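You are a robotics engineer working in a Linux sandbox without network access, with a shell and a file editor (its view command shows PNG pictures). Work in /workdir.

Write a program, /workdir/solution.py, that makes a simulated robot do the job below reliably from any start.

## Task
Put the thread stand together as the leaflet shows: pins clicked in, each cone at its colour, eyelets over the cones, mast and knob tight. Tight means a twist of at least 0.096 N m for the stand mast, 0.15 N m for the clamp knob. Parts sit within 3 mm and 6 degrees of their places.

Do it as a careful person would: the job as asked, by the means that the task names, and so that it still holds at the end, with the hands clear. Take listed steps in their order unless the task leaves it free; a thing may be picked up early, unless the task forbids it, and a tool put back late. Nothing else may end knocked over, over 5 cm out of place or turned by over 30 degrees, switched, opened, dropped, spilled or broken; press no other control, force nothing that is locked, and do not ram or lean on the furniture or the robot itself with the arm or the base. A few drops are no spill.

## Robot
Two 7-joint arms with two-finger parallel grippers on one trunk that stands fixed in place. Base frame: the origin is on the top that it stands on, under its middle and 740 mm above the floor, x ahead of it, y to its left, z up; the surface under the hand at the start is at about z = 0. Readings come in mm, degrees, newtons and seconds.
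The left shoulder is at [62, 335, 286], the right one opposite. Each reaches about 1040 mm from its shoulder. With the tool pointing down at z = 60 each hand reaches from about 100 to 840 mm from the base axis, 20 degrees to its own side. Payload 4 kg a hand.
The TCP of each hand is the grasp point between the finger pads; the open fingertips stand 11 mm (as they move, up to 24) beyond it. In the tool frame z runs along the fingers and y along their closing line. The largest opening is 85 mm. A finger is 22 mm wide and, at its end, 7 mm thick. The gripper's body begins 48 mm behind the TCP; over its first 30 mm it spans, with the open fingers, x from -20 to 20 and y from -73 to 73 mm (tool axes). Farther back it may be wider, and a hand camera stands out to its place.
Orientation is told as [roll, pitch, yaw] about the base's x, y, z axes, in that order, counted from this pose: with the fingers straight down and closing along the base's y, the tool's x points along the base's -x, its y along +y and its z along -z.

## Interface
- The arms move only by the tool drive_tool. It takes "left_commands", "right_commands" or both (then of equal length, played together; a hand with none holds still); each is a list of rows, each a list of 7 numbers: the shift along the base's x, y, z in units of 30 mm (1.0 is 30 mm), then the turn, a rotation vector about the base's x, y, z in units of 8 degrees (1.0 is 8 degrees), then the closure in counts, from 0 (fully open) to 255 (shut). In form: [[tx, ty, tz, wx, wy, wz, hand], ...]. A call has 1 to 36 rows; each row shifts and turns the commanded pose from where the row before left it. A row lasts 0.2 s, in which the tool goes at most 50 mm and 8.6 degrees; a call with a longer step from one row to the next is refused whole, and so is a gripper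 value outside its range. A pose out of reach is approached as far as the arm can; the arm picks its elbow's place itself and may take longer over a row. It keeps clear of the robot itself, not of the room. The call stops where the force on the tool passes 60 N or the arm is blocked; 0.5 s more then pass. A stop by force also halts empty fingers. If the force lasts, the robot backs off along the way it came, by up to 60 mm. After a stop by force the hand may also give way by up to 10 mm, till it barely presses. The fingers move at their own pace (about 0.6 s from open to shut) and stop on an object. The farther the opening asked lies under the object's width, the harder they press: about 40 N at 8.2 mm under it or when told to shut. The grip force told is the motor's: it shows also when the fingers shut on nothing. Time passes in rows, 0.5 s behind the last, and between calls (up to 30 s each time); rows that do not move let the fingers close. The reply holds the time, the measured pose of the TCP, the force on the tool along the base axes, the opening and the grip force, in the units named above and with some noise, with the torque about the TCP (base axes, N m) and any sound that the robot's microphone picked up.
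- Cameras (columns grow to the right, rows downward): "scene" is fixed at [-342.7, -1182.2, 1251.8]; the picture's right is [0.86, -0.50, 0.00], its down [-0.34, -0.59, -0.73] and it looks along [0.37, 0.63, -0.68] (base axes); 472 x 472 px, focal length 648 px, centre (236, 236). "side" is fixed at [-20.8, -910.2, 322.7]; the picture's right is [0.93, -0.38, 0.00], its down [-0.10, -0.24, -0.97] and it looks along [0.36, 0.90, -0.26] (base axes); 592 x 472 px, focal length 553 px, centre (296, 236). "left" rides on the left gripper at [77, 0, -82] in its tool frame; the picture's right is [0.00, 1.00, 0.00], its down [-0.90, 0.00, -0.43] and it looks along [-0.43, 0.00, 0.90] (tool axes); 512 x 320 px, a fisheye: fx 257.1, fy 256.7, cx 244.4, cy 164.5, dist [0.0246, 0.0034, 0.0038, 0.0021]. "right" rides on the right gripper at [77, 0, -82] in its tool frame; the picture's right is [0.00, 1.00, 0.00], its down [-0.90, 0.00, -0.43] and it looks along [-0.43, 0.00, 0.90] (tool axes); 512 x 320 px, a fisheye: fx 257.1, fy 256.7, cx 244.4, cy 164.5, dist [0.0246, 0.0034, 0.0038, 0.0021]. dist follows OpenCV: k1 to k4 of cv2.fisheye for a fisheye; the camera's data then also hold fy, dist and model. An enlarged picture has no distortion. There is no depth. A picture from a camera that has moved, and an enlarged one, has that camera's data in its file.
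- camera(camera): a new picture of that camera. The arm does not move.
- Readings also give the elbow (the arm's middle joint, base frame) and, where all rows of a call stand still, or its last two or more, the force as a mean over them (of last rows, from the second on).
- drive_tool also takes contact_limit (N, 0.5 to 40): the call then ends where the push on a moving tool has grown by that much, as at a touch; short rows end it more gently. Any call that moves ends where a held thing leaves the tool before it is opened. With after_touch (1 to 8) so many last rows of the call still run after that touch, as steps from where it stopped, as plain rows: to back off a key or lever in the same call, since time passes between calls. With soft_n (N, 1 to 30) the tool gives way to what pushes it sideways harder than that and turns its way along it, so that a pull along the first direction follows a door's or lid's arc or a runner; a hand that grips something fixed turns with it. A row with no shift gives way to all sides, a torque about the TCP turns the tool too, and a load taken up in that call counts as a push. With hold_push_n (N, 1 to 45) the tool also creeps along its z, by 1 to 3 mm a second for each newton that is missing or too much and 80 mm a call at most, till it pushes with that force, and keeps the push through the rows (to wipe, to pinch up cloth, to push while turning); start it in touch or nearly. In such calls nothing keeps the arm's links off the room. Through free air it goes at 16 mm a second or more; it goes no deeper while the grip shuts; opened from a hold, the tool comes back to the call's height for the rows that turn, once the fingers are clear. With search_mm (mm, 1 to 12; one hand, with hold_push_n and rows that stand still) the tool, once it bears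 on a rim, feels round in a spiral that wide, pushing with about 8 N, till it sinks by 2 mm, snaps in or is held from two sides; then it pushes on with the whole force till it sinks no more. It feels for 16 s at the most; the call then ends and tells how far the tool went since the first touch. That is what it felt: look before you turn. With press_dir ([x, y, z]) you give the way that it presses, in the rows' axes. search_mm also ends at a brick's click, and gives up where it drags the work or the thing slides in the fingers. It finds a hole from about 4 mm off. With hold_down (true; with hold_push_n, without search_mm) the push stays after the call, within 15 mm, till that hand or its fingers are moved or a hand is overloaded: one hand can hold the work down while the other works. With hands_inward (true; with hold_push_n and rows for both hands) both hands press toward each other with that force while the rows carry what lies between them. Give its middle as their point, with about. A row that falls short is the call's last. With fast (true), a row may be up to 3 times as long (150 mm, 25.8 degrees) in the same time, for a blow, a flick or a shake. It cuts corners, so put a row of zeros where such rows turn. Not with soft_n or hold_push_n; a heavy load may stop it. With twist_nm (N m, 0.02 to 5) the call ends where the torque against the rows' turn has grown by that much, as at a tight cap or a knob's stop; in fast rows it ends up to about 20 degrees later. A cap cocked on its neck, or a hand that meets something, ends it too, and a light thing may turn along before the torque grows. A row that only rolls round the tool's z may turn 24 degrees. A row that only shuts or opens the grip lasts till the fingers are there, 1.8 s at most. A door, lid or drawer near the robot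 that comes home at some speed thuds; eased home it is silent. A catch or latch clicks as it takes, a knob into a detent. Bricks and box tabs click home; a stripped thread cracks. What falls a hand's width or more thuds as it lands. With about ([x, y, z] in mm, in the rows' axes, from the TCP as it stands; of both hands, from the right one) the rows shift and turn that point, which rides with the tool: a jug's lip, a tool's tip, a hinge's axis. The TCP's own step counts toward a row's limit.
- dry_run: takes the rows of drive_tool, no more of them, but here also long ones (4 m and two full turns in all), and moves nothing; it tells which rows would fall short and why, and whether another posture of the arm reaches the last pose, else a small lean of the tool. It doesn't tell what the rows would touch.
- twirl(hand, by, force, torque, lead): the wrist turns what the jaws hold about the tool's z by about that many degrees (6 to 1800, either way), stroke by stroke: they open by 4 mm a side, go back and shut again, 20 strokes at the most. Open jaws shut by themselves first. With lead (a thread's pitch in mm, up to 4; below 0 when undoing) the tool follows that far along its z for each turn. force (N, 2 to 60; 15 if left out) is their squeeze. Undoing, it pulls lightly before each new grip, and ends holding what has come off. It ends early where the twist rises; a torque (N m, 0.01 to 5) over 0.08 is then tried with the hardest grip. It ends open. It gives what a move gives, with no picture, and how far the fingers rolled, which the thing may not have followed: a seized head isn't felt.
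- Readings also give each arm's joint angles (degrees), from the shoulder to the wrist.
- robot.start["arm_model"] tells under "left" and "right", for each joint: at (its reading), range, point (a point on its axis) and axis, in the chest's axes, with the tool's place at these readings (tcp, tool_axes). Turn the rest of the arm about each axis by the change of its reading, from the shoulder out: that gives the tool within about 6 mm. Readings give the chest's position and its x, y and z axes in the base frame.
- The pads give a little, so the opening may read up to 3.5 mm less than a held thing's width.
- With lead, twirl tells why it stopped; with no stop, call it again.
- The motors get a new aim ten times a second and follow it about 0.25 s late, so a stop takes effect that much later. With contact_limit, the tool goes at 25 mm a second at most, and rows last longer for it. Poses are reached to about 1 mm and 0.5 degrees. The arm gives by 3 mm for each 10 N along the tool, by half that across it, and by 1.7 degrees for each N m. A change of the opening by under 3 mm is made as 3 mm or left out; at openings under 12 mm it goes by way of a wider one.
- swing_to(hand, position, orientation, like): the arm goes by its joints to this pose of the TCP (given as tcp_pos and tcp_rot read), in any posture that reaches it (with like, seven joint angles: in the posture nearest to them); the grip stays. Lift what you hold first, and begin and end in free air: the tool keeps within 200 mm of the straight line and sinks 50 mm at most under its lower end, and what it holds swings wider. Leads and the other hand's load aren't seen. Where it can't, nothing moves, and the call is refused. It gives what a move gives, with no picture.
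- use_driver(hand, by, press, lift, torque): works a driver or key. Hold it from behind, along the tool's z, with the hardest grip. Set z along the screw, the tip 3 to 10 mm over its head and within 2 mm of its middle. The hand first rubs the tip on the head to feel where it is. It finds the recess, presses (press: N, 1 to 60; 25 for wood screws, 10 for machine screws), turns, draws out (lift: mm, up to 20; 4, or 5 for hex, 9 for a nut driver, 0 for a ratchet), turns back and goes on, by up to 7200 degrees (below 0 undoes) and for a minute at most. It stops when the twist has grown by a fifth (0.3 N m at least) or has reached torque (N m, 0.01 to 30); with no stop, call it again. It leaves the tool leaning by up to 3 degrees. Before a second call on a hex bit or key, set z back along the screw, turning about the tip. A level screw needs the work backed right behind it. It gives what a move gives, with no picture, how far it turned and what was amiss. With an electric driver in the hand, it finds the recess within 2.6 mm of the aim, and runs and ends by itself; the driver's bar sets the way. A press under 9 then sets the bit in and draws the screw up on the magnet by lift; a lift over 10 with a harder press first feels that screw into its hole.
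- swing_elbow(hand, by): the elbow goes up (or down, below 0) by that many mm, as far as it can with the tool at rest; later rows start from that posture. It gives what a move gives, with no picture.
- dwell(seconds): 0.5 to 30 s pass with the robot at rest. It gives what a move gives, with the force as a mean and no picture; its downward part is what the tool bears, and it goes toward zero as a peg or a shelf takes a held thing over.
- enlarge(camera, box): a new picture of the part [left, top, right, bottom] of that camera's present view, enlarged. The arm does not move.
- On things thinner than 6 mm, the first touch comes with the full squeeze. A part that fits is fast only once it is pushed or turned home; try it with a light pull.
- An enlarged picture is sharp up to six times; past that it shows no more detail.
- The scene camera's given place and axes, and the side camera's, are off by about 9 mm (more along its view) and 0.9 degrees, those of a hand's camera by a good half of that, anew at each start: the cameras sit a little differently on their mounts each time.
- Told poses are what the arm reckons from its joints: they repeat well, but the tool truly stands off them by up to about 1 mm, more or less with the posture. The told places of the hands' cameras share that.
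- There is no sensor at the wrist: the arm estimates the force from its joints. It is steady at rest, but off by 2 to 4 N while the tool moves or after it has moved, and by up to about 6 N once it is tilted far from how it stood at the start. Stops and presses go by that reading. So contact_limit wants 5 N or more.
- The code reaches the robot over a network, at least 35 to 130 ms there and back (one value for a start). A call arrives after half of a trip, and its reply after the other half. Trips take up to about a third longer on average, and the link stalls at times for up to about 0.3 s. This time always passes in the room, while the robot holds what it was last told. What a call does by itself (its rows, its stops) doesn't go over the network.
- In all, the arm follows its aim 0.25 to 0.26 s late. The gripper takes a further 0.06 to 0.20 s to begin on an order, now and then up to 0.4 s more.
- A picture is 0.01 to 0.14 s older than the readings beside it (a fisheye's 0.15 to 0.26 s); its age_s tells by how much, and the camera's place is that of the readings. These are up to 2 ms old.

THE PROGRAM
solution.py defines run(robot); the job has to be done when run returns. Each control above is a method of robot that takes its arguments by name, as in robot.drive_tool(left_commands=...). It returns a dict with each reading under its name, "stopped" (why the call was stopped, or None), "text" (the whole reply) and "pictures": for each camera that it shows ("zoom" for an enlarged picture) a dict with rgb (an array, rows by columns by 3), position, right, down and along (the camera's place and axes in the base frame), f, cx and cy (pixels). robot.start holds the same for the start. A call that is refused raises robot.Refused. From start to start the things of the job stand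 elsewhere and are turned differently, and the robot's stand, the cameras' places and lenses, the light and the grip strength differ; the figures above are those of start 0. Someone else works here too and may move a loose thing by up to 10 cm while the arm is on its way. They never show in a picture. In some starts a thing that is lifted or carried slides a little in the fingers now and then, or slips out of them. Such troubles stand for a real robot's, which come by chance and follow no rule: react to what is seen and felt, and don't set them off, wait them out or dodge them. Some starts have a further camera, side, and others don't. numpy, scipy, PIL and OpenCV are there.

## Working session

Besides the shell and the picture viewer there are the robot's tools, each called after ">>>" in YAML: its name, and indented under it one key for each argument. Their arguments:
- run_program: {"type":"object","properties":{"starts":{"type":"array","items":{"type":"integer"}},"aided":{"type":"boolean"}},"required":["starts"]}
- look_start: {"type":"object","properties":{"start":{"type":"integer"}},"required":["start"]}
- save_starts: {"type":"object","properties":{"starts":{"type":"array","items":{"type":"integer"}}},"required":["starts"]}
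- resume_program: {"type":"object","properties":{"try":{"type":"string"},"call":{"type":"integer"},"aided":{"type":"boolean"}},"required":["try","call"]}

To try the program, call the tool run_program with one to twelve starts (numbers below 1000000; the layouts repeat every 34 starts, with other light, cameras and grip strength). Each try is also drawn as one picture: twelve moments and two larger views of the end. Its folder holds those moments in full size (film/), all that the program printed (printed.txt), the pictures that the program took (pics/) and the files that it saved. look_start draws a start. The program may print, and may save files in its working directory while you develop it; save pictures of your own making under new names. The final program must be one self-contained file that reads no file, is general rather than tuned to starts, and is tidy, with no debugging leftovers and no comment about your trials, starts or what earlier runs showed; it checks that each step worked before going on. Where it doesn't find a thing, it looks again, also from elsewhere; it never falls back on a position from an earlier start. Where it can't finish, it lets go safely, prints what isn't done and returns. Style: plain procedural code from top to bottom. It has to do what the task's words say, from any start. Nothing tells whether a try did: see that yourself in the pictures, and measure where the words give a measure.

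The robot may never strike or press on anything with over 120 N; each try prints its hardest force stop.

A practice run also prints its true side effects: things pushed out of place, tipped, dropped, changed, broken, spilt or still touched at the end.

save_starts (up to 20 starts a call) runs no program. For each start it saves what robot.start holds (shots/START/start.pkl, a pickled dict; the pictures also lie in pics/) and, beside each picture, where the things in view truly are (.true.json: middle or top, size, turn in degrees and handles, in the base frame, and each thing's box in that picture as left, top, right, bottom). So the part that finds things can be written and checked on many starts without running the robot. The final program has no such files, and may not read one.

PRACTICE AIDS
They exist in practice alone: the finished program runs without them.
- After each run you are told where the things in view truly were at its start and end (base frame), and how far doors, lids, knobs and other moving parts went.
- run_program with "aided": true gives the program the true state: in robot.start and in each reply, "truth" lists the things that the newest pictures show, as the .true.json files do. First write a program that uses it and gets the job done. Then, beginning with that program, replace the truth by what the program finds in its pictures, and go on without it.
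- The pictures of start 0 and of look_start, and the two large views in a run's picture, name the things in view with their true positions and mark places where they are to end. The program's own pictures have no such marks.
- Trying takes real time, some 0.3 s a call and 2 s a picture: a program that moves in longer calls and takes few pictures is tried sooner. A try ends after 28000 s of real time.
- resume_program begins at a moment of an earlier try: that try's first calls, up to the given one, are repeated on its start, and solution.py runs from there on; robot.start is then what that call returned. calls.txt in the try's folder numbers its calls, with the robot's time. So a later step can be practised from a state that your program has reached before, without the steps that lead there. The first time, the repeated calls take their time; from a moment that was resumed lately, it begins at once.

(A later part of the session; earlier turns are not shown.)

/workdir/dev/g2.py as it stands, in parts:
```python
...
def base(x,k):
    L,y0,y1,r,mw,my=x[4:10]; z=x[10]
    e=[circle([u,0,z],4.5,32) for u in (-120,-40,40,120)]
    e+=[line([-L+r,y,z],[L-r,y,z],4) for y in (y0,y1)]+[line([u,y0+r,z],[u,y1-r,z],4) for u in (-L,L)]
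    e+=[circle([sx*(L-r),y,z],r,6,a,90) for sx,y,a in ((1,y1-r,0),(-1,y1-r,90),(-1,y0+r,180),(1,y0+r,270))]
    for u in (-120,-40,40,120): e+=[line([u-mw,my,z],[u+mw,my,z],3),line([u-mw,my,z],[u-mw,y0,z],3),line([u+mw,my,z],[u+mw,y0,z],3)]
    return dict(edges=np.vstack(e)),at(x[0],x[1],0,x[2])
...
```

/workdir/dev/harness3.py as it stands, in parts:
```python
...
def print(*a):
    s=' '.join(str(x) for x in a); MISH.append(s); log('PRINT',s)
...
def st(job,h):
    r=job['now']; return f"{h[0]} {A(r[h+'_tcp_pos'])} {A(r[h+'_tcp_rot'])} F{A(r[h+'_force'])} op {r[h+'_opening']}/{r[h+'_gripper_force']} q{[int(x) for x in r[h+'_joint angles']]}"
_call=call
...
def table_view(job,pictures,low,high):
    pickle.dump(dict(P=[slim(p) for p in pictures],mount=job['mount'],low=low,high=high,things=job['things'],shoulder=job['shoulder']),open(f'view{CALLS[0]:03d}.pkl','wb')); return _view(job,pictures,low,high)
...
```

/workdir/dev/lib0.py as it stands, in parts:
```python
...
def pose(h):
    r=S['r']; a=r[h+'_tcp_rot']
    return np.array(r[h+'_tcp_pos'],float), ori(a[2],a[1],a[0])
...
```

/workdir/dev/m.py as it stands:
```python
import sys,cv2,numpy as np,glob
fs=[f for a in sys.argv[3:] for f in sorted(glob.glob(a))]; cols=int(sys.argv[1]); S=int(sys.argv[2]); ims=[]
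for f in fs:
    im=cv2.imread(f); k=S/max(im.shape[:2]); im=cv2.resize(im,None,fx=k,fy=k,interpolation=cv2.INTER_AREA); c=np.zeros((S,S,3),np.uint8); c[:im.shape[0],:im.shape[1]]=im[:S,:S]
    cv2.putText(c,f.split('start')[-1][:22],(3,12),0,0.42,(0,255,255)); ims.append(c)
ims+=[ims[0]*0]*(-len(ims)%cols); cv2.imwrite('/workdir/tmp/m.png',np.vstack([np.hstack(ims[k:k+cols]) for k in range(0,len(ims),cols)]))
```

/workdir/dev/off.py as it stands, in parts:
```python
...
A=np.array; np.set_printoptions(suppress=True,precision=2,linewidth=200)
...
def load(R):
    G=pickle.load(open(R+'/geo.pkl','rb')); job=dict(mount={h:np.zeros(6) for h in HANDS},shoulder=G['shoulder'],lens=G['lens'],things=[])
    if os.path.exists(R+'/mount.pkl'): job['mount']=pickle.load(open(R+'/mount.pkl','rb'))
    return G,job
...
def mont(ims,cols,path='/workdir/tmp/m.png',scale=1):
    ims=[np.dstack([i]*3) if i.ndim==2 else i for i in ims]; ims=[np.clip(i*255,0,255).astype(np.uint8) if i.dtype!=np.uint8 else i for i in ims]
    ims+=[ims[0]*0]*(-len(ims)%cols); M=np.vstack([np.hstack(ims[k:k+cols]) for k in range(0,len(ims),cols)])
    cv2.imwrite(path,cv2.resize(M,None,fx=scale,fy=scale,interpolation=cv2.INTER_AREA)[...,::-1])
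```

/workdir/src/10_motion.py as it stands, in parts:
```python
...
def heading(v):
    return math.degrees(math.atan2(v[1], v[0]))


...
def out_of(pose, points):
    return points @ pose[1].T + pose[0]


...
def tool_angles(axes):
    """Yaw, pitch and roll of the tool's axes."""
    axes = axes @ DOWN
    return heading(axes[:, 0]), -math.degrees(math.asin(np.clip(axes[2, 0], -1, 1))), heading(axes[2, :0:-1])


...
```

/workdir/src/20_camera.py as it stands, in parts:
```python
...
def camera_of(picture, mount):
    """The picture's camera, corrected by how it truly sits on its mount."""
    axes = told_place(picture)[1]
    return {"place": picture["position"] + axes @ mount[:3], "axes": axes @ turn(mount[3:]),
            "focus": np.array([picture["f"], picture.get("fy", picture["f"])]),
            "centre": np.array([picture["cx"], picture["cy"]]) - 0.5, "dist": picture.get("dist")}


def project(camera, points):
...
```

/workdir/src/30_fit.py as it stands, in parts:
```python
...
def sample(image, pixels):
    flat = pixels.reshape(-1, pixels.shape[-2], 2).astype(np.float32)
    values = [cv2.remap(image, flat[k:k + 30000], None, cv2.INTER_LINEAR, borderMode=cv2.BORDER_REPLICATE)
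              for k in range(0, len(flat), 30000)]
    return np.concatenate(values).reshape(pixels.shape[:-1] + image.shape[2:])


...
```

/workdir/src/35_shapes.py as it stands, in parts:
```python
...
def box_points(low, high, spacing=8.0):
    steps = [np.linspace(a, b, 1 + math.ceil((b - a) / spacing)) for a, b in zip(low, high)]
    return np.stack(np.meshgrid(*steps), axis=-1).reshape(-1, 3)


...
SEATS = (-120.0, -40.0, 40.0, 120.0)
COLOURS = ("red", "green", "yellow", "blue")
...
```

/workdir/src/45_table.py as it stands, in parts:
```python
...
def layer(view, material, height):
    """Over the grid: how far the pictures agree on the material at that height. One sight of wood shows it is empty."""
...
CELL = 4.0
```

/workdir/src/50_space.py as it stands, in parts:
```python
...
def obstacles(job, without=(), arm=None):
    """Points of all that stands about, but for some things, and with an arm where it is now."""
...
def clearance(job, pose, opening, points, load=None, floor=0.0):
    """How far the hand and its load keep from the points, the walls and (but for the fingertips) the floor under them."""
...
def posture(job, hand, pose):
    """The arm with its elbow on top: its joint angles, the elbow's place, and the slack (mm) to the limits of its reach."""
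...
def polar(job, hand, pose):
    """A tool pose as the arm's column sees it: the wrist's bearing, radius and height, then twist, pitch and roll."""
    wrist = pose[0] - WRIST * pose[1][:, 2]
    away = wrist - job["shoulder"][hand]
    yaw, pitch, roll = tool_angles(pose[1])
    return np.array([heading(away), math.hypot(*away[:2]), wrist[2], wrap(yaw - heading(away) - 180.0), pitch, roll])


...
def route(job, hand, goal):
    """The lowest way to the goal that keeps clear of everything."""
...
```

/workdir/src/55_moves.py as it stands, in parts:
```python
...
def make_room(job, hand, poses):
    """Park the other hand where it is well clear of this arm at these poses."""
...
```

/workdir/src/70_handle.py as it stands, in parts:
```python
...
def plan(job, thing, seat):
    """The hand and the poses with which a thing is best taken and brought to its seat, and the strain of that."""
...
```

View /workdir/start0/pics/000_scene.png

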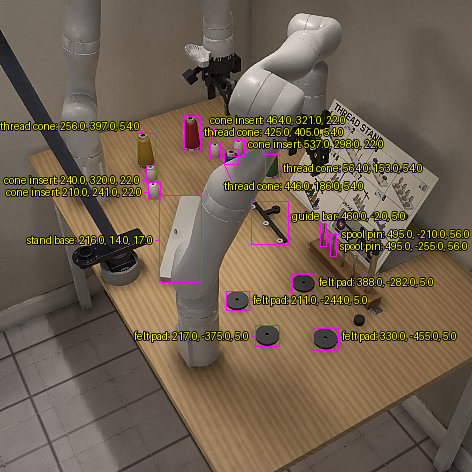

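```bash
cd /workdir && ls runs | tail -30; ls runs/024_start3 | head -20; W=170 dev/L 024_start3 | sed -n 1,75p
```

```text
019_start30
019_start35
019_start5
019_start52
019_start9
020_start2
020_start9
021_start2
021_start35
021_start9
022_start2
022_start35
022_start52
022_start9
023_start2
024_start1
024_start10
024_start11
024_start12
024_start13
024_start3
024_start4
024_start6
024_start7
024_start8
025_start14
025_start17
025_start18
025_start19
025_start20
calls.txt
film
film.png
held068.pkl
held074.pkl
held101.pkl
held107.pkl
held134.pkl
held140.pkl
held160.pkl
held166.pkl
held193.pkl
held199.pkl
held225.pkl
held231.pkl
held254.pkl
held260.pkl
held282.pkl
held288.pkl
held313.pkl
[8 15] ===== the first look
[58 94] ===== the pin at the red mark
[59 110] PICK pin right [496. -209.1 6. ] yaw,pitch [-90. -0.]
[61 115] fit pin [496.2 -209.3 6. ] -90.2 d [0.2 -0.1 0. ] share 0.92
[62 121] drive r [496.1 -209.1 93.8] [-0.2 0.3 -90. ] F[1.7 1.9 -0.4] op 27.5/0.2 q[-1, 37, -25, 101, 21, 45, 55] []
[63 121] fit pin [495.3 -208.1 6. ] -90.2 d [-0.9 1.2 0. ] share 0.86
[64 122] drive r [495.3 -208.3 94. ] [-0.2 0.3 -90. ] F[1.4 1. 0.3] op 27.5/0.0 q[-1, 37, -25, 101, 21, 45, 55] []
[67 127] picked r [495.4 -208. 196. ] [-0.3 0. -90.1] F[1.8 0.5 -0.5] op 8.1/37.8 q[-4, 29, -29, 93, 15, 61, 60] grip [-0.3 0. 88. ]
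[68 127] TRUE lifted pin off in tool [-2. -0. 0.] tilt 0
[70 130] fit base [318.7 -20.1 0. ] -91.7 d [-1. 0.2 0. ] share 0.99
[72 132] fit ring [322.4 100. 20. ] 0.0 d [0.2 0.1 0. ] share 1.00
[73 133] over [322.6 99.7 111.5] release [322.6 99.7 93. ]
[74 133] TRUE over pin off in tool [-2.3 -0.2 -0.4] tilt 0
[80 141] drive r [322.5 100.2 100.5] [-0.3 0.4 -121.3] F[0.2 1.4 3. ] op 8.1/38.4 q[46, 40, -20, 91, 16, 50, -13] []
[81 142] drive r [322.4 100.4 98.2] [-0.2 0.3 -121.3] F[0.3 0.5 5.8] op 8.1/37.8 q[46, 40, -19, 91, 16, 50, -13] []
[82 143] drive r [322.4 100.5 97.1] [-0.2 0.2 -121.3] F[-0.1 -0.8 8.3] op 8.1/37.4 q[46, 41, -19, 91, 16, 50, -13] []
[83 144] drive r [322.4 100.6 94.2] [-0.2 0.2 -121.3] F[-1.1 -0.2 8.4] op 8.1/37.5 q[46, 41, -19, 91, 16, 50, -13] ['heard: snap']
[84 145] drive r [322.7 100.7 93. ] [-0.2 0.2 -121.2] F[-1.4 0. 9.3] op 8.1/38.0 q[46, 41, -19, 91, 16, 49, -13] []
[85 146] drive r [322.7 100.5 93. ] [-0.3 0.3 -121.2] F[-0.6 1.4 4. ] op 8.1/38.0 q[46, 41, -19, 91, 16, 49, -13] []
[88 149] ===== the pin at the green mark
[88 149] PICK pin right [495.8 -254.1 6. ] yaw,pitch [-90. -0.]
[90 153] fit pin [496. -253.5 6. ] -90.2 d [0.1 0.6 0. ] share 0.95
[91 159] drive r [496.4 -254.2 93.5] [0.1 0.3 -90.2] F[0.5 0. 0.3] op 27.5/0.0 q[-7, 36, -25, 103, 20, 44, 61] []
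[92 159] fit pin [496.4 -253.7 6. ] -90.2 d [0.4 -0.2 0. ] share 0.84
[93 160] drive r [496.6 -254.2 93.8] [0.1 0.3 -90.2] F[0.4 0.1 0.4] op 27.5/0.1 q[-7, 36, -25, 103, 20, 44, 61] []
[100 168] picked r [496.4 -254.3 196.5] [-0.1 -0.1 -90.2] F[0.2 0.4 0.6] op 8.1/37.8 q[-10, 27, -29, 95, 15, 60, 66] grip [0. -0. 87.5]
[101 168] TRUE lifted pin off in tool [-1.9 -0.4 0. ] tilt 0
[103 172] fit base [319.4 -20.1 0. ] -91.3 d [0.7 -0. 0. ] share 1.00
[105 173] fit ring [321.1 20.1 20. ] 0.0 d [0.8 0.2 0. ] share 1.00
[106 174] over [320.7 19.8 111. ] release [320.7 19.8 92.5]
[107 174] TRUE over pin off in tool [-2.3 -0.7 -0.4] tilt 0
[113 182] drive r [320.6 19.7 99.5] [-0.1 0.5 -121. ] F[0.1 1.8 2.6] op 8.1/37.4 q[37, 34, -22, 105, 18, 43, -10] []
[114 184] drive r [320.3 19.7 97.8] [0.1 0.6 -121. ] F[-0.4 2.6 5.8] op 8.1/38.0 q[37, 34, -22, 105, 18, 42, -11] []
[115 185] drive r [320.3 19.6 96.1] [-0.1 0.6 -121. ] F[-0.8 2.6 7.7] op 8.1/37.9 q[37, 34, -22, 105, 18, 42, -11] []
[116 186] drive r [320.6 19.3 93.1] [-0.1 0.6 -121. ] F[-0.7 2.6 7.4] op 8.1/37.7 q[37, 35, -22, 105, 18, 42, -11] ['heard: snap']
[117 187] drive r [320.8 19.6 92.6] [-0.1 0.4 -120.9] F[-1.8 1.4 10.9] op 8.1/37.3 q[37, 35, -22, 105, 18, 42, -11] []
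[118 188] drive r [320.7 19.3 92.6] [-0.1 0.7 -121. ] F[0.2 3.7 2.8] op 8.1/38.2 q[37, 35, -22, 106, 18, 41, -11] []
[121 191] ===== the pin at the yellow mark
[121 191] PICK pin right [495.7 -299.1 6. ] yaw,pitch [-90. -0.]
[123 195] fit pin [496. -298.9 6. ] -90.2 d [0.3 0.2 0. ] share 0.94
[124 200] drive r [495.6 -299.4 93.8] [0. 0. -90.3] F[1.2 1.4 0. ] op 27.5/0.1 q[-14, 36, -27, 104, 22, 44, 65] []
[125 200] fit pin [496.1 -299. 6. ] -90.2 d [0.1 -0.1 0. ] share 0.83
[126 201] drive r [495.8 -299.5 94. ] [0. 0. -90.3] F[1.1 1.4 0.1] op 27.5/0.2 q[-14, 36, -27, 104, 22, 44, 65] []
[133 210] picked r [495.5 -299.5 195.7] [0. 0. -89.9] F[1.7 1.2 0. ] op 8.1/37.6 q[-18, 27, -32, 97, 16, 60, 71] grip [0.5 0. 87.6]
[134 210] TRUE lifted pin off in tool [317.3 -175.9 103.1] tilt 1
[136 213] fit base [320.1 -20.6 0. ] -91.3 d [0.7 -0.6 0. ] share 1.00
[138 215] fit ring [319.5 -60. 20. ] 0.0 d [0.4 0.7 0. ] share 1.00
[139 216] over [319.1 -60.4 111.1] release [319.1 -60.4 92.6]
[140 216] TRUE over pin off in tool [53.4 -57.5 23.7] tilt 1
[142 220] drive r [319.4 -60.3 99.7] [-0.1 -0.3 -136.6] F[0.8 0.6 1.8] op 8.1/38.0 q[29, 28, -22, 116, 16, 38, -19] []
[143 221] drive r [319.6 -60.1 98.3] [-0.1 -0.3 -136.6] F[0.7 -0.1 5.8] op 8.1/37.9 q[29, 29, -22, 116, 17, 38, -19] []
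[144 222] drive r [319.4 -60.3 95.6] [-0.1 -0.3 -136.6] F[-0.1 0.3 7. ] op 8.1/37.6 q[29, 29, -21, 116, 17, 37, -19] []
[145 224] drive r [319.5 -60.1 93. ] [-0.1 -0.3 -136.6] F[-0.2 0.4 7.4] op 8.1/38.0 q[29, 29, -21, 116, 17, 37, -19] ['heard: snap']
[146 225] drive r [319.5 -60.1 93. ] [-0.1 -0.3 -136.6] F[-0.9 -0.3 12.3] op 8.1/37.5 q[30, 29, -21, 116, 17, 37, -19] []
[147 225] drive r [319.5 -60.2 93. ] [-0.1 -0.3 -136.6] F[0.7 1.2 2.7] op 8.1/37.7 q[30, 29, -21, 116, 17, 37, -19] []
[150 229] ===== the pin at the blue mark
[150 229] PICK pin right [495.5 -344.1 6. ] yaw,pitch [-135. -0.]
[152 232] fit pin [496.3 -344.1 6. ] -90.2 d [0.8 0. 0. ] share 0.86
[153 237] drive r [496.9 -344. 93.2] [0.1 0. -134.9] F[1.4 0.5 0. ] op 27.5/0.0 q[-14, 34, -18, 105, 15, 42, 33] []
[154 237] fit pin [496.7 -345. 6. ] -90.2 d [0.4 -0.9 0. ] share 0.86
[155 238] drive r [498.2 -344.9 93.4] [0.1 0. -135. ] F[1.2 1.3 0.1] op 27.5/0.0 q[-14, 34, -18, 104, 15, 42, 33] []
[159 244] picked r [495.9 -345.3 196.3] [0.1 0. -135. ] F[0.1 1.7 -1. ] op 8.1/37.8 q[-17, 25, -21, 97, 10, 58, 37] grip [-0. -0. 88.3]
[160 244] TRUE lifted pin off in tool [132.5 -383. 102.3] tilt 0
[162 247] fit base [320.8 -20.4 0. ] -91.4 d [0.7 0.2 0. ] share 1.00
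[164 249] fit ring [318.1 -140.2 20. ] 0.0 d [0.3 0.2 0. ] share 1.00
[165 250] over [318.1 -140. 111.8] release [318.1 -140. 93.3]
[166 250] TRUE over pin off in tool [76.8 -138.7 23.8] tilt 0
[172 258] drive r [318. -140.1 100.3] [0.2 0. -151.3] F[0.2 0.4 3. ] op 8.1/38.5 q[18, 23, -23, 126, 17, 33, -25] []
[173 259] drive r [317.8 -139.9 98.6] [0.2 0. -151.3] F[0.4 0.3 6.2] op 8.1/37.9 q[18, 24, -23, 126, 17, 32, -25] []
[174 260] drive r [317.8 -139.8 97.3] [0.2 0. -151.3] F[-0.1 -0.2 10.6] op 8.1/38.0 q[18, 24, -22, 126, 17, 32, -26] []
[175 261] drive r [318. -139.9 93.3] [0.2 0. -151.3] F[0.2 -0.7 8.6] op 8.1/38.1 q[18, 24, -22, 126, 18, 31, -26] ['heard: snap']
[176 262] drive r [318. -139.9 93.3] [0.2 0. -151.3] F[-0.3 -1.1 11.8] op 8.1/38.1 q[18, 24, -22, 126, 18, 31, -26] []
[177 263] drive r [318. -139.9 93.3] [0.2 0. -151.3] F[0.8 0. 3.9] op 8.1/38.4 q[18, 24, -22, 126, 18, 31, -26] []
[180 267] ===== the pad at the red mark
[180 267] PICK pad right [406.6 -265.7 0. ] yaw,pitch [-165. -0.]
```

```bash
cd /workdir && for s in 1 3 4 6 7 8 10 11 12 13; do echo -n "$s: "; grep -B3 -A1 "snap" runs/024_start$s/log.txt | grep -o "F\[[^]]*\]" | awk '{gsub(/\]/,"",$NF); printf "%s ",$NF}' | tr ' ' '\n' | sort -g | tail -2 | tr '\n' ' '; grep -m1 picked runs/024_start$s/log.txt | grep -o "op [0-9./]*"; done; W=200 dev/L 024_start3 | sed -n '/===== the mast/,$p'; cat dev/t7.py dev/h4.py
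```

```text
1: 15.1 17.9 op 8.0/22.1
3: 11.8 12.3 op 8.1/37.8
4: 11.6 11.9 op 8.2/29.3
6: 17.3 19.7 op 7.9/32.1
7: 12.9 14.2 op 7.9/44.4
8: 13.4 15.2 op 8.0/42.7
10: 11.4 13.5 op 8.0/25.8
11: 11.9 12.8 op 8.1/29.1
12: 12.6 14.5 op 8.0/44.7
13: 13.2 14.4 op 8.1/37.1
[557 827] ===== the mast
[558 833] PICK mast right [495.3 -404.1 6. ] yaw,pitch [165. -0.]
[560 836] fit mast [496.1 -405.4 6. ] -90.2 d [0.7 -1.3 0. ] share 0.75
[561 841] drive r [495.4 -405.9 187.3] [-0.1 0.1 164.9] F[0.6 1.4 1. ] op 35.6/0.0 q[-1, 25, 11, 98, -5, 57, 0] []
[562 841] fit mast [495.8 -405.3 6. ] -90.2 d [-0.2 0.2 0. ] share 0.75
[563 842] drive r [495.5 -405.9 187.7] [-0.1 0.1 164.9] F[0.8 1.3 1.1] op 35.6/0.1 q[-1, 24, 11, 98, -5, 57, 0] []
[570 851] picked r [495.7 -405.9 290.4] [-0.1 0.1 164.9] F[1. 1.3 -1.9] op 15.7/38.3 q[-1, 19, 12, 86, -4, 74, -1] grip [-0.5 -0. 182.2]
[573 854] fit base [319.6 -20.2 0. ] -91.3 d [-0.3 0.8 0. ] share 0.99
[575 856] fit ring [375.8 -21.4 34. ] 0.0 d [0.2 0.2 0. ] share 1.00
[576 857] over [376.2 -21.5 219.7] release [376.2 -21.5 202.2]
[579 861] drive r [375.9 -21.7 207.7] [-0.1 0.1 -135.9] F[-0.8 3. -2.7] op 15.7/38.2 q[37, 24, -9, 95, 4, 60, -4] []
[580 863] drive r [375.8 -21.5 207.7] [0. 0.1 -135.9] F[0.4 2. 0.2] op 15.7/38.0 q[37, 24, -9, 95, 4, 60, -4] ['touch@5']
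[581 927] twirl r [375.3 -22.1 204.3] [0.2 -0.2 43.6] F[1.4 1.8 -0.2] op 24.8/0.1 q[80, 30, 54, 98, -27, 65, -154] ['fingers rolled: 900.0', 'strokes: 6']
[582 980] twirl r [375.2 -22. 202. ] [-0.1 -0.7 107.9] F[0.3 2.2 -1. ] op 24.8/0.0 q[75, 28, 46, 98, -23, 63, -93] ['fingers rolled: 516.0', 'strokes: 5', 'stopped: the twist at the wrist rose to the 
[583 981] drive r [375.2 -22. 202. ] [-0.1 -0.7 107.9] F[0.1 2.1 -1. ] op 24.8/0.1 q[75, 28, 46, 98, -23, 63, -93] []
[586 985] ===== the guide bar
[588 991] swing r [379.8 -213.7 430.5] [0.1 0.1 -159.8] F[-0.2 2.6 -0.8] op 31.6/0.1 q[26, 3, 6, 80, 0, 96, 0] []
[588 991] PICK bar right [488.6 7.6 0. ] yaw,pitch [-177.1 -0. ]
[590 994] fit bar [488. 8.1 0. ] -87.1 d [-0.6 0.5 0. ] share 0.99
[591 1000] drive r [464.3 6.7 25. ] [-0.1 0.1 -177.1] F[1.5 3.2 -1. ] op 35.6/0.0 q[41, 48, 3, 89, -3, 42, -33] []
[592 1000] fit bar [488.6 7.9 0. ] -87.1 d [0.5 -0.2 0. ] share 0.97
[593 1001] drive r [464.4 6.8 25.4] [-0.1 0.2 -177.1] F[1.5 3. -0.9] op 35.6/0.0 q[41, 48, 3, 89, -3, 42, -33] []
[600 1009] picked r [464.7 6.3 128. ] [-0.1 0.2 -177.1] F[-0.2 2.4 -1.7] op 14.0/37.9 q[41, 38, 3, 85, -2, 55, -34] grip [24.3 0. 26.2]
[601 1009] TRUE lifted bar off in tool [-1.4 0.2 -0.1] tilt 0
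[603 1012] fit base [320.1 -20.3 0. ] -91.4 d [0.5 -0.1 0. ] share 0.90
[605 1014] fit ring [376.1 -22.2 242. ] 0.0 d [0. -0.5 0. ] share 1.00
[606 1015] over [351.7 -21.6 271.6] release [351.7 -21.6 246.1]
[607 1015] TRUE over bar off in tool [-2. 0.1 -0.3] tilt 0
[613 1023] drive r [351.6 -21.6 259.5] [-0.1 -0.1 178.5] F[1.6 2.3 -0.7] op 14.0/37.5 q[49, 18, 4, 93, -1, 68, -46] []
[614 1025] drive r [351.8 -21.5 246. ] [-0.1 0.1 178.5] F[0.5 1.4 2.1] op 14.0/38.1 q[49, 18, 4, 95, -1, 65, -46] []
[615 1026] drive r [351.9 -21.5 246. ] [-0.1 0. 178.5] F[0.6 1.2 1.8] op 14.0/38.0 q[49, 18, 4, 95, -1, 65, -46] []
[618 1029] ===== the knob
[618 1029] PICK knob right [388.4 -496.5 0. ] yaw,pitch [150. -0.]
[620 1035] fit knob [389.7 -497.2 0. ] 0.0 d [1.2 -0.6 0. ] share 0.75
[621 1040] drive r [390.1 -496.8 25.9] [0.1 -0.3 149.9] F[0.6 1.9 0.2] op 48.1/0.1 q[-14, 36, 17, 121, -24, 25, 20] []
[622 1040] fit knob [388.9 -497.6 0. ] 0.0 d [-0.8 -0.4 0. ] share 0.70
[623 1041] drive r [389.4 -497.7 26.2] [0.1 -0.3 149.9] F[0.7 2.2 0.5] op 48.1/0.0 q[-14, 36, 17, 121, -24, 25, 21] []
[630 1050] picked r [388.8 -497.3 129.9] [0.1 -0.4 150. ] F[0.4 2.6 -0.9] op 25.9/37.8 q[-6, 23, 27, 116, -15, 43, 13] grip [0.2 0. 27.5]
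[633 1055] fit base [319.9 -20.2 0. ] -91.4 d [-0.2 0.1 0. ] share 0.99
[635 1057] fit ring [376.1 -21.7 242. ] 0.0 d [0.3 -0.2 0. ] share 1.00
[636 1058] over [376.1 -21.7 273. ] release [376.1 -21.7 257.5]
[639 1061] drive r [376.4 -21.2 270.7] [0. -0.3 -136.5] F[0.4 2. -0.2] op 25.9/38.1 q[43, 20, 0, 88, 0, 71, -1] ['touch@8']
[646 1068] drive r [377.4 -21.4 270.5] [0. -0.3 -136.5] F[1. 1.7 0.6] op 25.9/37.7 q[43, 20, -1, 88, 0, 71, 0] ['touch@7']
[653 1076] drive r [376. -19.5 270.7] [0. -0.3 -136.5] F[-0.6 1.3 -0.3] op 25.9/38.0 q[43, 20, -1, 88, 0, 71, -1] ['touch@8']
[660 1084] drive r [375.3 -21.5 269.8] [0. -0.3 -136.5] F[0.7 2.1 0.6] op 25.9/38.1 q[43, 20, -1, 88, 0, 71, -1] ['touch@7']
[663 1088] drive r [374.5 -22.1 264.7] [0.4 -0.2 -136.5] F[0.9 2.6 -2. ] op 25.9/38.1 q[43, 20, -1, 89, 0, 70, -1] []
[664 1090] drive r [374.6 -22. 264.7] [0.3 -0.2 -136.5] F[0.7 2.3 0. ] op 25.9/37.5 q[43, 20, -1, 89, 0, 70, -1] ['touch@5']
[666 1094] fit base [320.8 -19.9 0. ] -91.0 d [0.9 0.3 0. ] share 1.00
[667 1098] drive l [336.1 76.4 234. ] [0. -60.2 -91.1] F[-3. 2.9 0.5] op 36.5/0.0 q[8, 22, 14, 135, -74, 70, -24] []
[669 1166] twirl r [375.6 -21.4 261.1] [0.3 0.3 43.6] F[0.8 2.9 0.6] op 38.9/0.0 q[74, 24, 44, 90, -17, 72, -163] ['fingers rolled: 900.0', 'strokes: 6']
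[670 1228] twirl r [375.2 -21.9 257.9] [0. -0.5 13.8] F[0.5 2.1 -1.6] op 38.9/0.1 q[90, 36, 77, 92, -35, 80, -175] ['fingers rolled: 750.0', 'strokes: 5']
[671 1292] twirl r [375.2 -22.6 256.1] [-0.3 0.5 103.3] F[1.4 4. 0.2] op 38.9/0.0 q[72, 23, 40, 91, -15, 70, -105] ['fingers rolled: 502.0', 'strokes: 6', 'stopped: the twist at the wrist rose to the 
[674 1296] drive r [375.2 -22.6 256.1] [-0.3 0.5 103.3] F[1.3 3.9 0.2] op 38.9/0.1 q[72, 23, 40, 91, -15, 70, -105] []
exec(open('/workdir/dev/off.py').read())
sys.path.insert(0,'/workdir/dev'); from lay import layout
for R in RUNS:
    G,job=load(R); P=[p for p in G['D'] if p['tag']=='survey']
    kinds = ["base", "leaflet", "rack", "bar", *(colour + " cone" for colour in COLOURS), *["pad"] * 4, *["insert"] * 4, "knob", *["pin"] * 4, "mast"]
    job['things']=[dict(kind=k,on=None,pose=None) for k in kinds]; job['base']=job['things'][0]
    if os.path.exists(R+'/things.pkl'): job['things'],job['walls']=pickle.load(open(R+'/things.pkl','rb')); job['base']=job['things'][0]
    else:
        j0=dict(job,mount={h:np.zeros(6) for h in HANDS}); v=table_view(j0,P,*TABLE_REACH); print([(n[:2],round(l)) for n,l in table_walls(v)],[(lambda r:(r[0][0][:2],round(r[1],2)))(spot(j0,v,k,trunk_points(job))) for k in kinds[:3]])
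        v=table_view(job,P,*TABLE_REACH); job['walls']=table_walls(v); take_stock(job,v,job['things'][:-5])
        for t,x in zip(job['things'][-5:],(*RACK_PINS,RACK_MAST)): t.update(pose=joined(job['things'][2]['pose'],upright(x,0,6)),on='rack')
        pickle.dump((job['things'],job['walls']),open(R+'/things.pkl','wb'))
    out=[]; t0=time.time()
    for name,action,args in steps():
        kind=args[0] if len(args)==2 else {'click_pin':'pin','screw_mast':'mast','lay_bar':'bar','clamp_bar':'knob'}[action.__name__]; seat=args[-1]
        plans=[(*plan(job,t,seat),t) for t in job['things'] if t['kind']==kind and t['on'] in('table','rack')]
        if not plans: out.append(kind[:3]+' LOST'); continue
        c,h,pk,pl,t=min(plans,key=lambda e:e[0]); out.append(f"{kind[:3]} {h and h[0]}{c:.0f}"+(f"p{tool_angles(pk[0][1])[1]:.0f}" if h and abs(tool_angles(pk[0][1])[1])>1 else '')); t.update(on='stand',pose=upright(*seat))
    stand=seated(job,np.array([0,56.])); out.append(str([round(easiest(job,h,fork_options(job['base']['pose'],e),FORK,obstacles(job,stand))[1],0) for h in HANDS for e in(-1,1)]))
    print(R[-7:],' '.join(out),round(time.time()-t0))
exec(open('/workdir/dev/off.py').read())
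import collections
R=collections.defaultdict(list); last=None
def dif(a,b): return np.r_[b[0]-a[0],np.degrees(np.cross(a[1][:,2],b[1][:,2]))[:2]]
for f in sorted(glob.glob('/workdir/runs/024_start*/held*.pkl')):
    D=pickle.load(open(f,'rb')); pic=D['pic']; job={'mount':D['mount']}; k=D['kind']; n=f.split('_')[1].replace('/held',':')[5:-4]
    L=pickle.load(open(os.path.dirname(f)+'/job008.pkl' if os.path.exists(os.path.dirname(f)+'/job008.pkl') else sorted(glob.glob(os.path.dirname(f)+'/job*.pkl'))[0],'rb'))['lens'][pic['hand']]; pic['tool']=joined(told_place(pic),relative(told_place(L),L['tool']))
    g0=D['grip'] if D['tag']=='lifted' else last
    g,s=fit_held(job,pic,k,g0); last=g; d=dif(g0,g)
    R[k.split()[-1],D['tag']].append(np.r_[d,s])
    if s<.75 or abs(d[:3]).max()>(2.5 if D['tag']=='lifted' else .8) or abs(d[3:]).max()>2: print(k,D['tag'],n,d,'%.2f'%s)
for k,v in sorted(R.items()):
    a=A(v); print(k,'med',np.median(a,0),'mad',(1.48*np.median(abs(a-np.median(a,0)),0))[:5])
```

```bash
cd /workdir && ls runs/024_start3 | grep -v -E "^(held|o[0-9]|left|job|view)"; ls runs/024_start3/film; tail -c 1500 runs/024_start3/printed.txt; cat dev/x2.py
```

```text
calls.txt
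film
film.png
log.txt
pics
printed.txt
solution.py
00_0s.png
01_37s.png
02_88s.png
03_145s.png
04_207s.png
05_292s.png
06_460s.png
07_628s.png
08_777s.png
09_927s.png
10_1166s.png
11_1308s.png
 real 2429


def dev_run(robot):
    job=new_job(robot); raise_hands(job); survey(job,0); rng=np.random.default_rng(int(abs(robot.start['left_tcp_pos'][0])*10)); drops=[]
    first=True
    for kind,seat in [('pin',[-120,0,5.]),('pad',[-40,0,20.]),('insert',[40,0,29.]),('red cone',[-120,0,29.]),('knob',[0,56,230.]),('pin',[120,0,5.]),('insert',[120,0,29.]),('yellow cone',[40,0,29.]),('pad',[120,0,20.]),('bar',[0,56,220.]),('mast',[0,56,20.])]:
        try:
            seat=A(seat); plans=[(*plan(job,t,seat),t) for t in job['things'] if t['kind']==kind and t['on']]
            cost,hand,picking,placing,thing=min(plans,key=lambda e:e[0])
            if hand is None: continue
            ease_arm(job,hand); make_room(job,hand,picking+placing); _pick(job,hand,thing,picking)
            if len(drops)<4:
                P=[tool_pose(job,hand)[0]]
                for k in range(6): drive(job,hand,[],still=1); P.append(tool_pose(job,hand)[0])
                log('CREEP',hand,' '.join(str(p-P[-1]) for p in P[:-1]))
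            job['aim'][hand]=None; poses=route(job,hand,placing[-1]); n=max(1,int(len(poses)*rng.uniform(.1,1.)))
            drive(job,hand,poses[:n])
            if len(drops)<4:
                P=[tool_pose(job,hand)[0]]
                for k in range(6): drive(job,hand,[],still=1); P.append(tool_pose(job,hand)[0])
                log('CREEP2',hand,' '.join(str(p-P[-1]) for p in P[:-1]))
            job['closure'][hand]=closure_for(grip_of(thing)['open']); drive(job,hand,poses[n:n+3] or poses[-1:],still=3)
            thing.update(pose=pose_of(job,thing),on=None); drops.append((kind,thing['pose'][0])); log('DROP',kind,thing['pose'][0])
            nudge(job,hand,60*UP)
        except Mishap as m: log('mishap',kind,m); job['aim']={h:None for h in HANDS}
    for h in HANDS: set_opening(job,h,85.)
    P=[]; truth={}
    for v in (0,1):
        try:
            for p in overview(job,v): P.append(dict(slim(p),tag=f'over{v}'))
        except Mishap as m: log('mishap',m)
    b=out_of(job['base']['pose'],A([0,14,0.]))
    for i,pt in enumerate([b]+[d[1] for d in drops if d[0] in('pin','mast','knob')]):
        try:
            hand=min(HANDS,key=lambda h:np.linalg.norm(job['shoulder'][h]-pt))
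            for p in look_round(job,hand,pt): P.append(dict(slim(p),tag=f'round{i}'))
        except Mishap as m: log('mishap',m)
    for h in HANDS: travel(job,h,from_polar(job,h,0.,290.,780.))
    r=robot.camera(camera='scene')
    pickle.dump(dict(P=P,drops=drops,truth=r.get('truth'),job={k:v for k,v in job.items() if k not in('robot',)}),open('drop.pkl','wb'))
    log('=====','end'); pickle.dump({k:v for k,v in job.items() if k!='robot'},open(f'job{CALLS[0]:03d}.pkl','wb'))
```

```bash
cd /workdir && cat > dev/d1.py <<'E'
exec(open('/workdir/dev/off.py').read())
for s in (14,17,18,19,20):
    D=pickle.load(open(f'/workdir/runs/025_start{s}/drop.pkl','rb'))
    print(s,len(D['P']),[(k,p.round().astype(int).tolist()) for k,p in D['drops']])
    print('   ',[(t['name'].split()[-1],np.round(t['centre']).astype(int).tolist(),t['tilt']) for t in D['truth'] if t['tilt']>3])
print(D['truth'][0])
E
python3 dev/d1.py; python3 dev/m.py 3 560 runs/025_start1[47]/film/11*.png runs/025_start18/film/11*.png >/dev/null; ls runs/025_start14/pics | tail -5
```

```text
14 33 [('pin', [172, -101, 68]), ('pad', [219, -87, 130]), ('insert', [273, -5, 136]), ('red cone', [339, -18, 125]), ('knob', [207, 14, 272]), ('pin', [335, 48, 63]), ('insert', [231, 138, 117]), ('yellow cone', [464, 152, 101]), ('bar', [208, 12, 271]), ('mast', [391, -358, 63])]
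    [('cone', [754, 405, 24], 95), ('cone', [523, 268, 24], 95), ('pin', [169, -117, 24], 90), ('pin', [318, 73, 24], 90)]
17 30 [('pin', [308, 179, 63]), ('pad', [306, 100, 135]), ('insert', [303, 22, 134]), ('red cone', [337, 218, 172]), ('pin', [325, -65, 69]), ('insert', [471, 102, 137]), ('yellow cone', [385, 276, 172]), ('pad', [342, -89, 123]), ('mast', [353, -176, 63])]
    [('pad', [207, 77, 5], 180), ('insert', [349, 114, 35], 99), ('cone', [393, 244, 24], 95), ('insert', [498, 130, 15], 99), ('cone', [340, 419, 24], 95), ('pad', [431, -382, 12], 14), ('pin', [290, 175, 24], 90), ('pin', [351, -68, 24], 90)]
18 33 [('pin', [424, -149, 86]), ('pad', [368, -138, 172]), ('insert', [265, 26, 135]), ('red cone', [564, 238, 113]), ('knob', [347, -167, 206]), ('pin', [406, -45, 86]), ('insert', [224, 95, 135]), ('yellow cone', [375, 193, 121]), ('pad', [333, -132, 115]), ('bar', [358, -65, 195]), ('mast', [237, -37, 64])]
    [('pad', [349, -196, 11], 14), ('cone', [534, 421, 24], 95), ('insert', [371, 210, 15], 99), ('insert', [217, 86, 35], 99), ('cone', [411, 295, 24], 95), ('bar', [406, -64, 21], 7), ('pin', [419, -133, 4], 90), ('pin', [464, -35, 4], 90)]
19 33 [('pin', [423, -9, 95]), ('pad', [521, -198, 137]), ('insert', [279, 42, 135]), ('red cone', [300, 243, 172]), ('knob', [458, -61, 173]), ('pin', [281, -38, 64]), ('insert', [281, -38, 135]), ('yellow cone', [352, 306, 170]), ('pad', [281, -38, 134]), ('bar', [350, 83, 242]), ('mast', [315, 54, 63])]
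    [('insert', [147, 52, 15], 99), ('cone', [302, 250, 43], 80), ('cone', [374, 445, 24], 95), ('insert', [509, 506, 15], 99), ('bar', [397, 91, 12], 12), ('pin', [395, -53, 4], 90), ('pin', [142, -179, 4], 90)]
20 30 [('pin', [317, 109, 70]), ('insert', [318, 16, 171]), ('red cone', [320, 204, 137]), ('pin', [363, -131, 85]), ('insert', [272, -90, 135]), ('yellow cone', [289, 14, 137]), ('pad', [272, -91, 134]), ('bar', [359, 30, 215]), ('mast', [389, -324, 64])]
    [('insert', [278, 50, 35], 99), ('cone', [235, 327, 24], 95), ('cone', [426, 167, 24], 95), ('pad', [236, -149, 18], 28), ('bar', [383, 35, 12], 11), ('pin', [421, 233, 4], 90), ('pin', [378, -114, 4], 90)]
{'name': 'stand base', 'centre': [285.0, 30.0, 17.0], 'size': [330.0, 116.0, 34.0], 'yaw': -90.0, 'tilt': 0, 'foot_top_z': [0.0, 34.0]}
380_right.png
382_right.json
382_right.png
385_scene.json
385_scene.png
```

```bash
cd /workdir && cat > dev/d2.py <<'E'
exec(open('/workdir/dev/off.py').read())
for R in sorted(glob.glob('/workdir/runs/02[45]_start*')):
    fs=sorted(glob.glob(R+'/view*.pkl')); D=pickle.load(open(fs[1],'rb')); base=D['things'][0]['pose']; job=dict(mount=D['mount'])
    v=table_view(job,D['P'],base[0]-200,base[0]+200); M=[]
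    for x in SEATS:
        ij=(out_of(base,box_points([x-8,-38.5,20],[x+8,-38.5,20],4))[:,:2]-v['grid'][0,0,:2])/CELL
        M.append([sample(layer(v,c,20),ij[None,:,::-1]).mean() for c in COLOURS])
    M=A(M); print(R[-7:],M.argmax(1),M.max(1),np.sort(M,1)[:,-2].max().round(2))
E
python3 dev/d2.py
cat > dev/d3.py <<'E'
exec(open('/workdir/dev/off.py').read())
job=pickle.load(open('/workdir/runs/024_start10/job231.pkl','rb'))
print(job.keys(), job['shoulder'], job['aim'], job['walls'])
for t in job['things']: print(t['kind'],t['on'],t['pose'][0].round(),round(heading(t['pose'][1][:,0])))
E
python3 dev/d3.py; W=200 dev/L 024_start10 | tail -12; grep -n "out of reach\|PRINT" runs/024_start1/log.txt | head -8 | cut -c1-330
```

```text
_start1 [0 1 2 3] [0.26 0.61 0.05 0.51] 0.0
start10 [0 1 2 3] [0.32 0.63 0.05 0.65] 0.0
start11 [0 1 2 3] [0.41 0.81 0.12 0.79] 0.0
start12 [0 1 2 3] [0.41 0.85 0.19 0.75] 0.0
start13 [0 1 2 3] [0.33 0.73 0.13 0.61] 0.0
_start3 [0 1 2 3] [0.37 0.78 0.09 0.64] 0.0
_start4 [0 1 2 3] [0.45 0.77 0.16 0.75] 0.0
_start6 [0 1 2 3] [0.36 0.7  0.12 0.64] 0.0
_start7 [0 1 2 3] [0.56 0.9  0.15 0.87] 0.0
_start8 [0 1 2 3] [0.41 0.87 0.14 0.68] 0.0
start14 [0 1 2 3] [0.42 0.74 0.13 0.82] 0.0
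start17 [0 1 2 3] [0.42 0.71 0.29 0.66] 0.0
start18 [0 1 2 3] [0.46 0.86 0.21 0.76] 0.0
start19 [0 1 2 3] [0.22 0.63 0.08 0.68] 0.0
start20 [0 1 2 3] [0.44 0.71 0.11 0.62] 0.0
dict_keys(['now', 'things', 'base', 'walls', 'heard', 'aim', 'closure', 'mount', 'shoulder', 'mirror', 'lens', 'step']) {'left': array([ 60.1, 329.9, 285.9]), 'right': array([  60.1, -330.1,  285.9])} {'left': (array([345.69, 380.26, 470.5 ]), array([[ 0.98,  0.17,  0.  ],
       [ 0.17, -0.98,  0.  ],
       [ 0.  ,  0.  , -1.  ]])), 'right': (array([303.35, -30.77, 165.  ]), array([[ 0.62,  0.78, -0.  ],
       [ 0.78, -0.62, -0.  ],
       [-0.01, -0.  , -1.  ]]))} [(array([0., 1., 0.]), np.float64(542.0)), (array([-0., -1.,  0.]), np.float64(730.0)), (array([ 1., -0.,  0.]), np.float64(806.0))]
base table [ 317. -150.    0.] -84
leaflet table [ 534. -156.    0.] -88
rack table [ 494. -309.    0.] -90
bar table [493. -73.   0.] -91
red cone table [552. 326.   0.] 0
green cone table [467. 107.   0.] 0
yellow cone table [325. 347.   0.] 0
blue cone table [431. 205.   0.] 0
pad table [ 182. -337.    0.] 0
pad stand [-120.    0.   20.] 0
pad table [ 148. -440.    0.] 0
[226 344] drive r [303.6 -29.1 118.6] [0. -0.6 -128.8] F[-0.4 -0.8 0.3] op 53.2/2.3 q[35, 27, -20, 112, 13, 42, -13] []
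[227 347] drive r [303.5 -29.8 60.6] [0. -0.7 -128.8] F[-0.8 -2.4 -0.7] op 53.2/2.3 q[38, 34, -16, 115, 17, 33, -16] []
[228 348] drive r [303.6 -29.7 60.6] [0. -0.6 -128.8] F[-0.9 -3. -1.1] op 52.8/1.7 q[38, 34, -16, 115, 17, 33, -16] []
[231 352] ===== the pad at the green mark
[233 356] swing l [395.2 389.3 429.9] [0. -0.1 -170. ] F[-1.2 2. 0.7] op 85.2/0.1 q[-6, 3, 4, 80, 0, 96, 0] []
[234 360] PICK pad left [182.3 -337.2 0. ] yaw,pitch [135. -0.]
[234 360] PRINT the pad at the green mark: the left hand has no clear way
[234 360] PICK pad left [182.3 -337.2 0. ] yaw,pitch [135. -0.]
[234 360] PRINT the pad at the green mark: the left hand has no clear way
[234 360] PICK pad left [182.3 -337.2 0. ] yaw,pitch [135. -0.]
[234 360] PRINT the pad at the green mark: the left hand has no clear way
[234 360] PRINT not done: the pad at the green mark
115:[204 321] PRINT the pad at the red mark: the pad slipped out of the left hand
161:[312 477] PRINT the pad at the yellow mark: the pad slipped out of the left hand
162:[318 491]    drive l [ 112.4 -224.4  298.9] [ 17.5   8.  166.1] F[ 0.4 -0.1 -1. ] op 85.2/0.1 q[77, 22, -11, 84, 8, 55, -75] ['left hand out of reach, approached as far as the arm can: row 14 (row 14: the arm would meet th']
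163:[318 491] PRINT the pad at the yellow mark: the left hand fell short
164:[324 505]    drive l [ 112.3 -223.6  298.4] [ 17.2   7.9 165.5] F[-0.7  0.1 -0.7] op 85.2/0.1 q[77, 22, -11, 84, 7, 55, -75] ['left hand out of reach, approached as far as the arm can: row 14 (row 14: the arm would meet th']
165:[324 505] PRINT the pad at the yellow mark: the left hand fell short
166:[324 505] PRINT not done: the pad at the yellow markTraceback (most recent call last):
  File "/workdir/dev/d3.py", line 4, in <module>
    for t in job['things']: print(t['kind'],t['on'],t['pose'][0].round(),round(heading(t['pose'][1][:,0])))
                                                    ~~~~~~~~~^^^
TypeError: 'NoneType' object is not subscriptable
```

```bash
cd /workdir && sed -n 318,320p runs/024_start1/calls.txt | cut -c1-400; grep -rho "the arm would meet[^)']*" runs/*/log.txt runs/*/printed.txt runs/*/calls.txt 2>/dev/null | sort | uniq -c; cat > dev/d3.py <<'E'
exec(open('/workdir/dev/off.py').read())
job=pickle.load(open('/workdir/runs/024_start10/job231.pkl','rb'))
for t in job['things'][8:17]: print(t['kind'],t['on'],t['pose'] and t['pose'][0].round())
def put(job,hand,pose):
    q,e,_=posture(job,hand,pose); job['now'][hand+'_tcp_pos']=pose[0]; job['now'][hand+'_tcp_rot']=list(tool_angles(pose[1])[::-1]); job['now'][hand+'_elbow']=e; job['aim'][hand]=pose
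def travel(job,hand,goal):
    r=route(job,hand,goal); print('travel',hand,goal[0],len(r)); put(job,hand,goal)
thing=job['things'][8]; c,h,pk,pl=plan(job,thing,A([-40,0,20.])); print(c,h,[polar(job,h,p) for p in pk])
make_room(job,h,pk+pl)
pts=obstacles(job,arm='right'); print([clearance(job,p,74,pts) for p in pk],[posture(job,h,p)[2] for p in pk],job['now']['right_elbow'])
E
python3 dev/d3.py; grep spot runs/024_start10/log.txt | grep pad
```

```text
318 491.2 s drive_tool
319 492.6 s drive_tool
320 498.0 s drive_tool
      2 the arm would meet th
      1 the arm would meet the other arm; short by 5.0 mm and 1.0 degrees
pad table [ 182. -337.    0.]
pad stand [-120.    0.   20.]
pad table [ 148. -440.    0.]
pad None None
insert table [278. 153.   0.]
insert table [249. 292.   0.]
insert table [ 171. -118.    0.]
insert table [169.  24.   0.]
knob table [ 293. -599.    0.]
12.902778755741105 left [array([-79.62, 678.24, 331.43,  34.62,  -0.  ,   0.  ]), array([-79.62, 678.24, 363.43,  34.62,  -0.  ,   0.  ]), array([-79.62, 678.24, 398.43,  34.62,  -0.  ,   0.  ]), array([-79.62, 678.24, 433.43,  34.62,  -0.  ,   0.  ])]
travel right [ 350.1 -330.1  470.5] 15
[8.665052254380171, 25.38682695819903, 25.38682695819903, 25.38682695819903] [np.float64(35.2303380839254), np.float64(32.34000636832366), np.float64(27.48511564984733), np.float64(20.897150631977865)] [  44.79 -330.1   706.62]
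[56 98] spot pad [ 182.3 -337.2] 0.0 0.97
[56 98] spot pad [ 303.  -461.4] 0.0 0.96
[56 98] spot pad [ 147.9 -440.2] 0.0 0.94
[56 98] spot pad [ 601.6 -421.8] 0.0 0.46
```

```bash
cd /workdir && cat > dev/d4.py <<'E'
exec(open('/workdir/dev/off.py').read())
ims=[]
for s in (14,17,18,19,20):
    D=pickle.load(open(f'/workdir/runs/025_start{s}/drop.pkl','rb')); job=D['job']
    for t in D['truth']:
        if 'pin' in t['name'] and t['tilt']>45:
            c=A(t['centre']); P=[p for p in D['P'] if p['tag'].startswith('round')]
            P=sorted(P,key=lambda p:np.linalg.norm((project(camera_of(p,job['mount'][p['hand']]),c)-[244,130])*[1,1.5]))[:2]
            for p in P:
                u,v=project(camera_of(p,job['mount'][p['hand']]),c); ims.append(cv2.getRectSubPix(p['rgb'],(170,170),(u,v)))
mont(ims,7,scale=1.2)
E
python3 dev/d4.py
```

```text
(no output)
```

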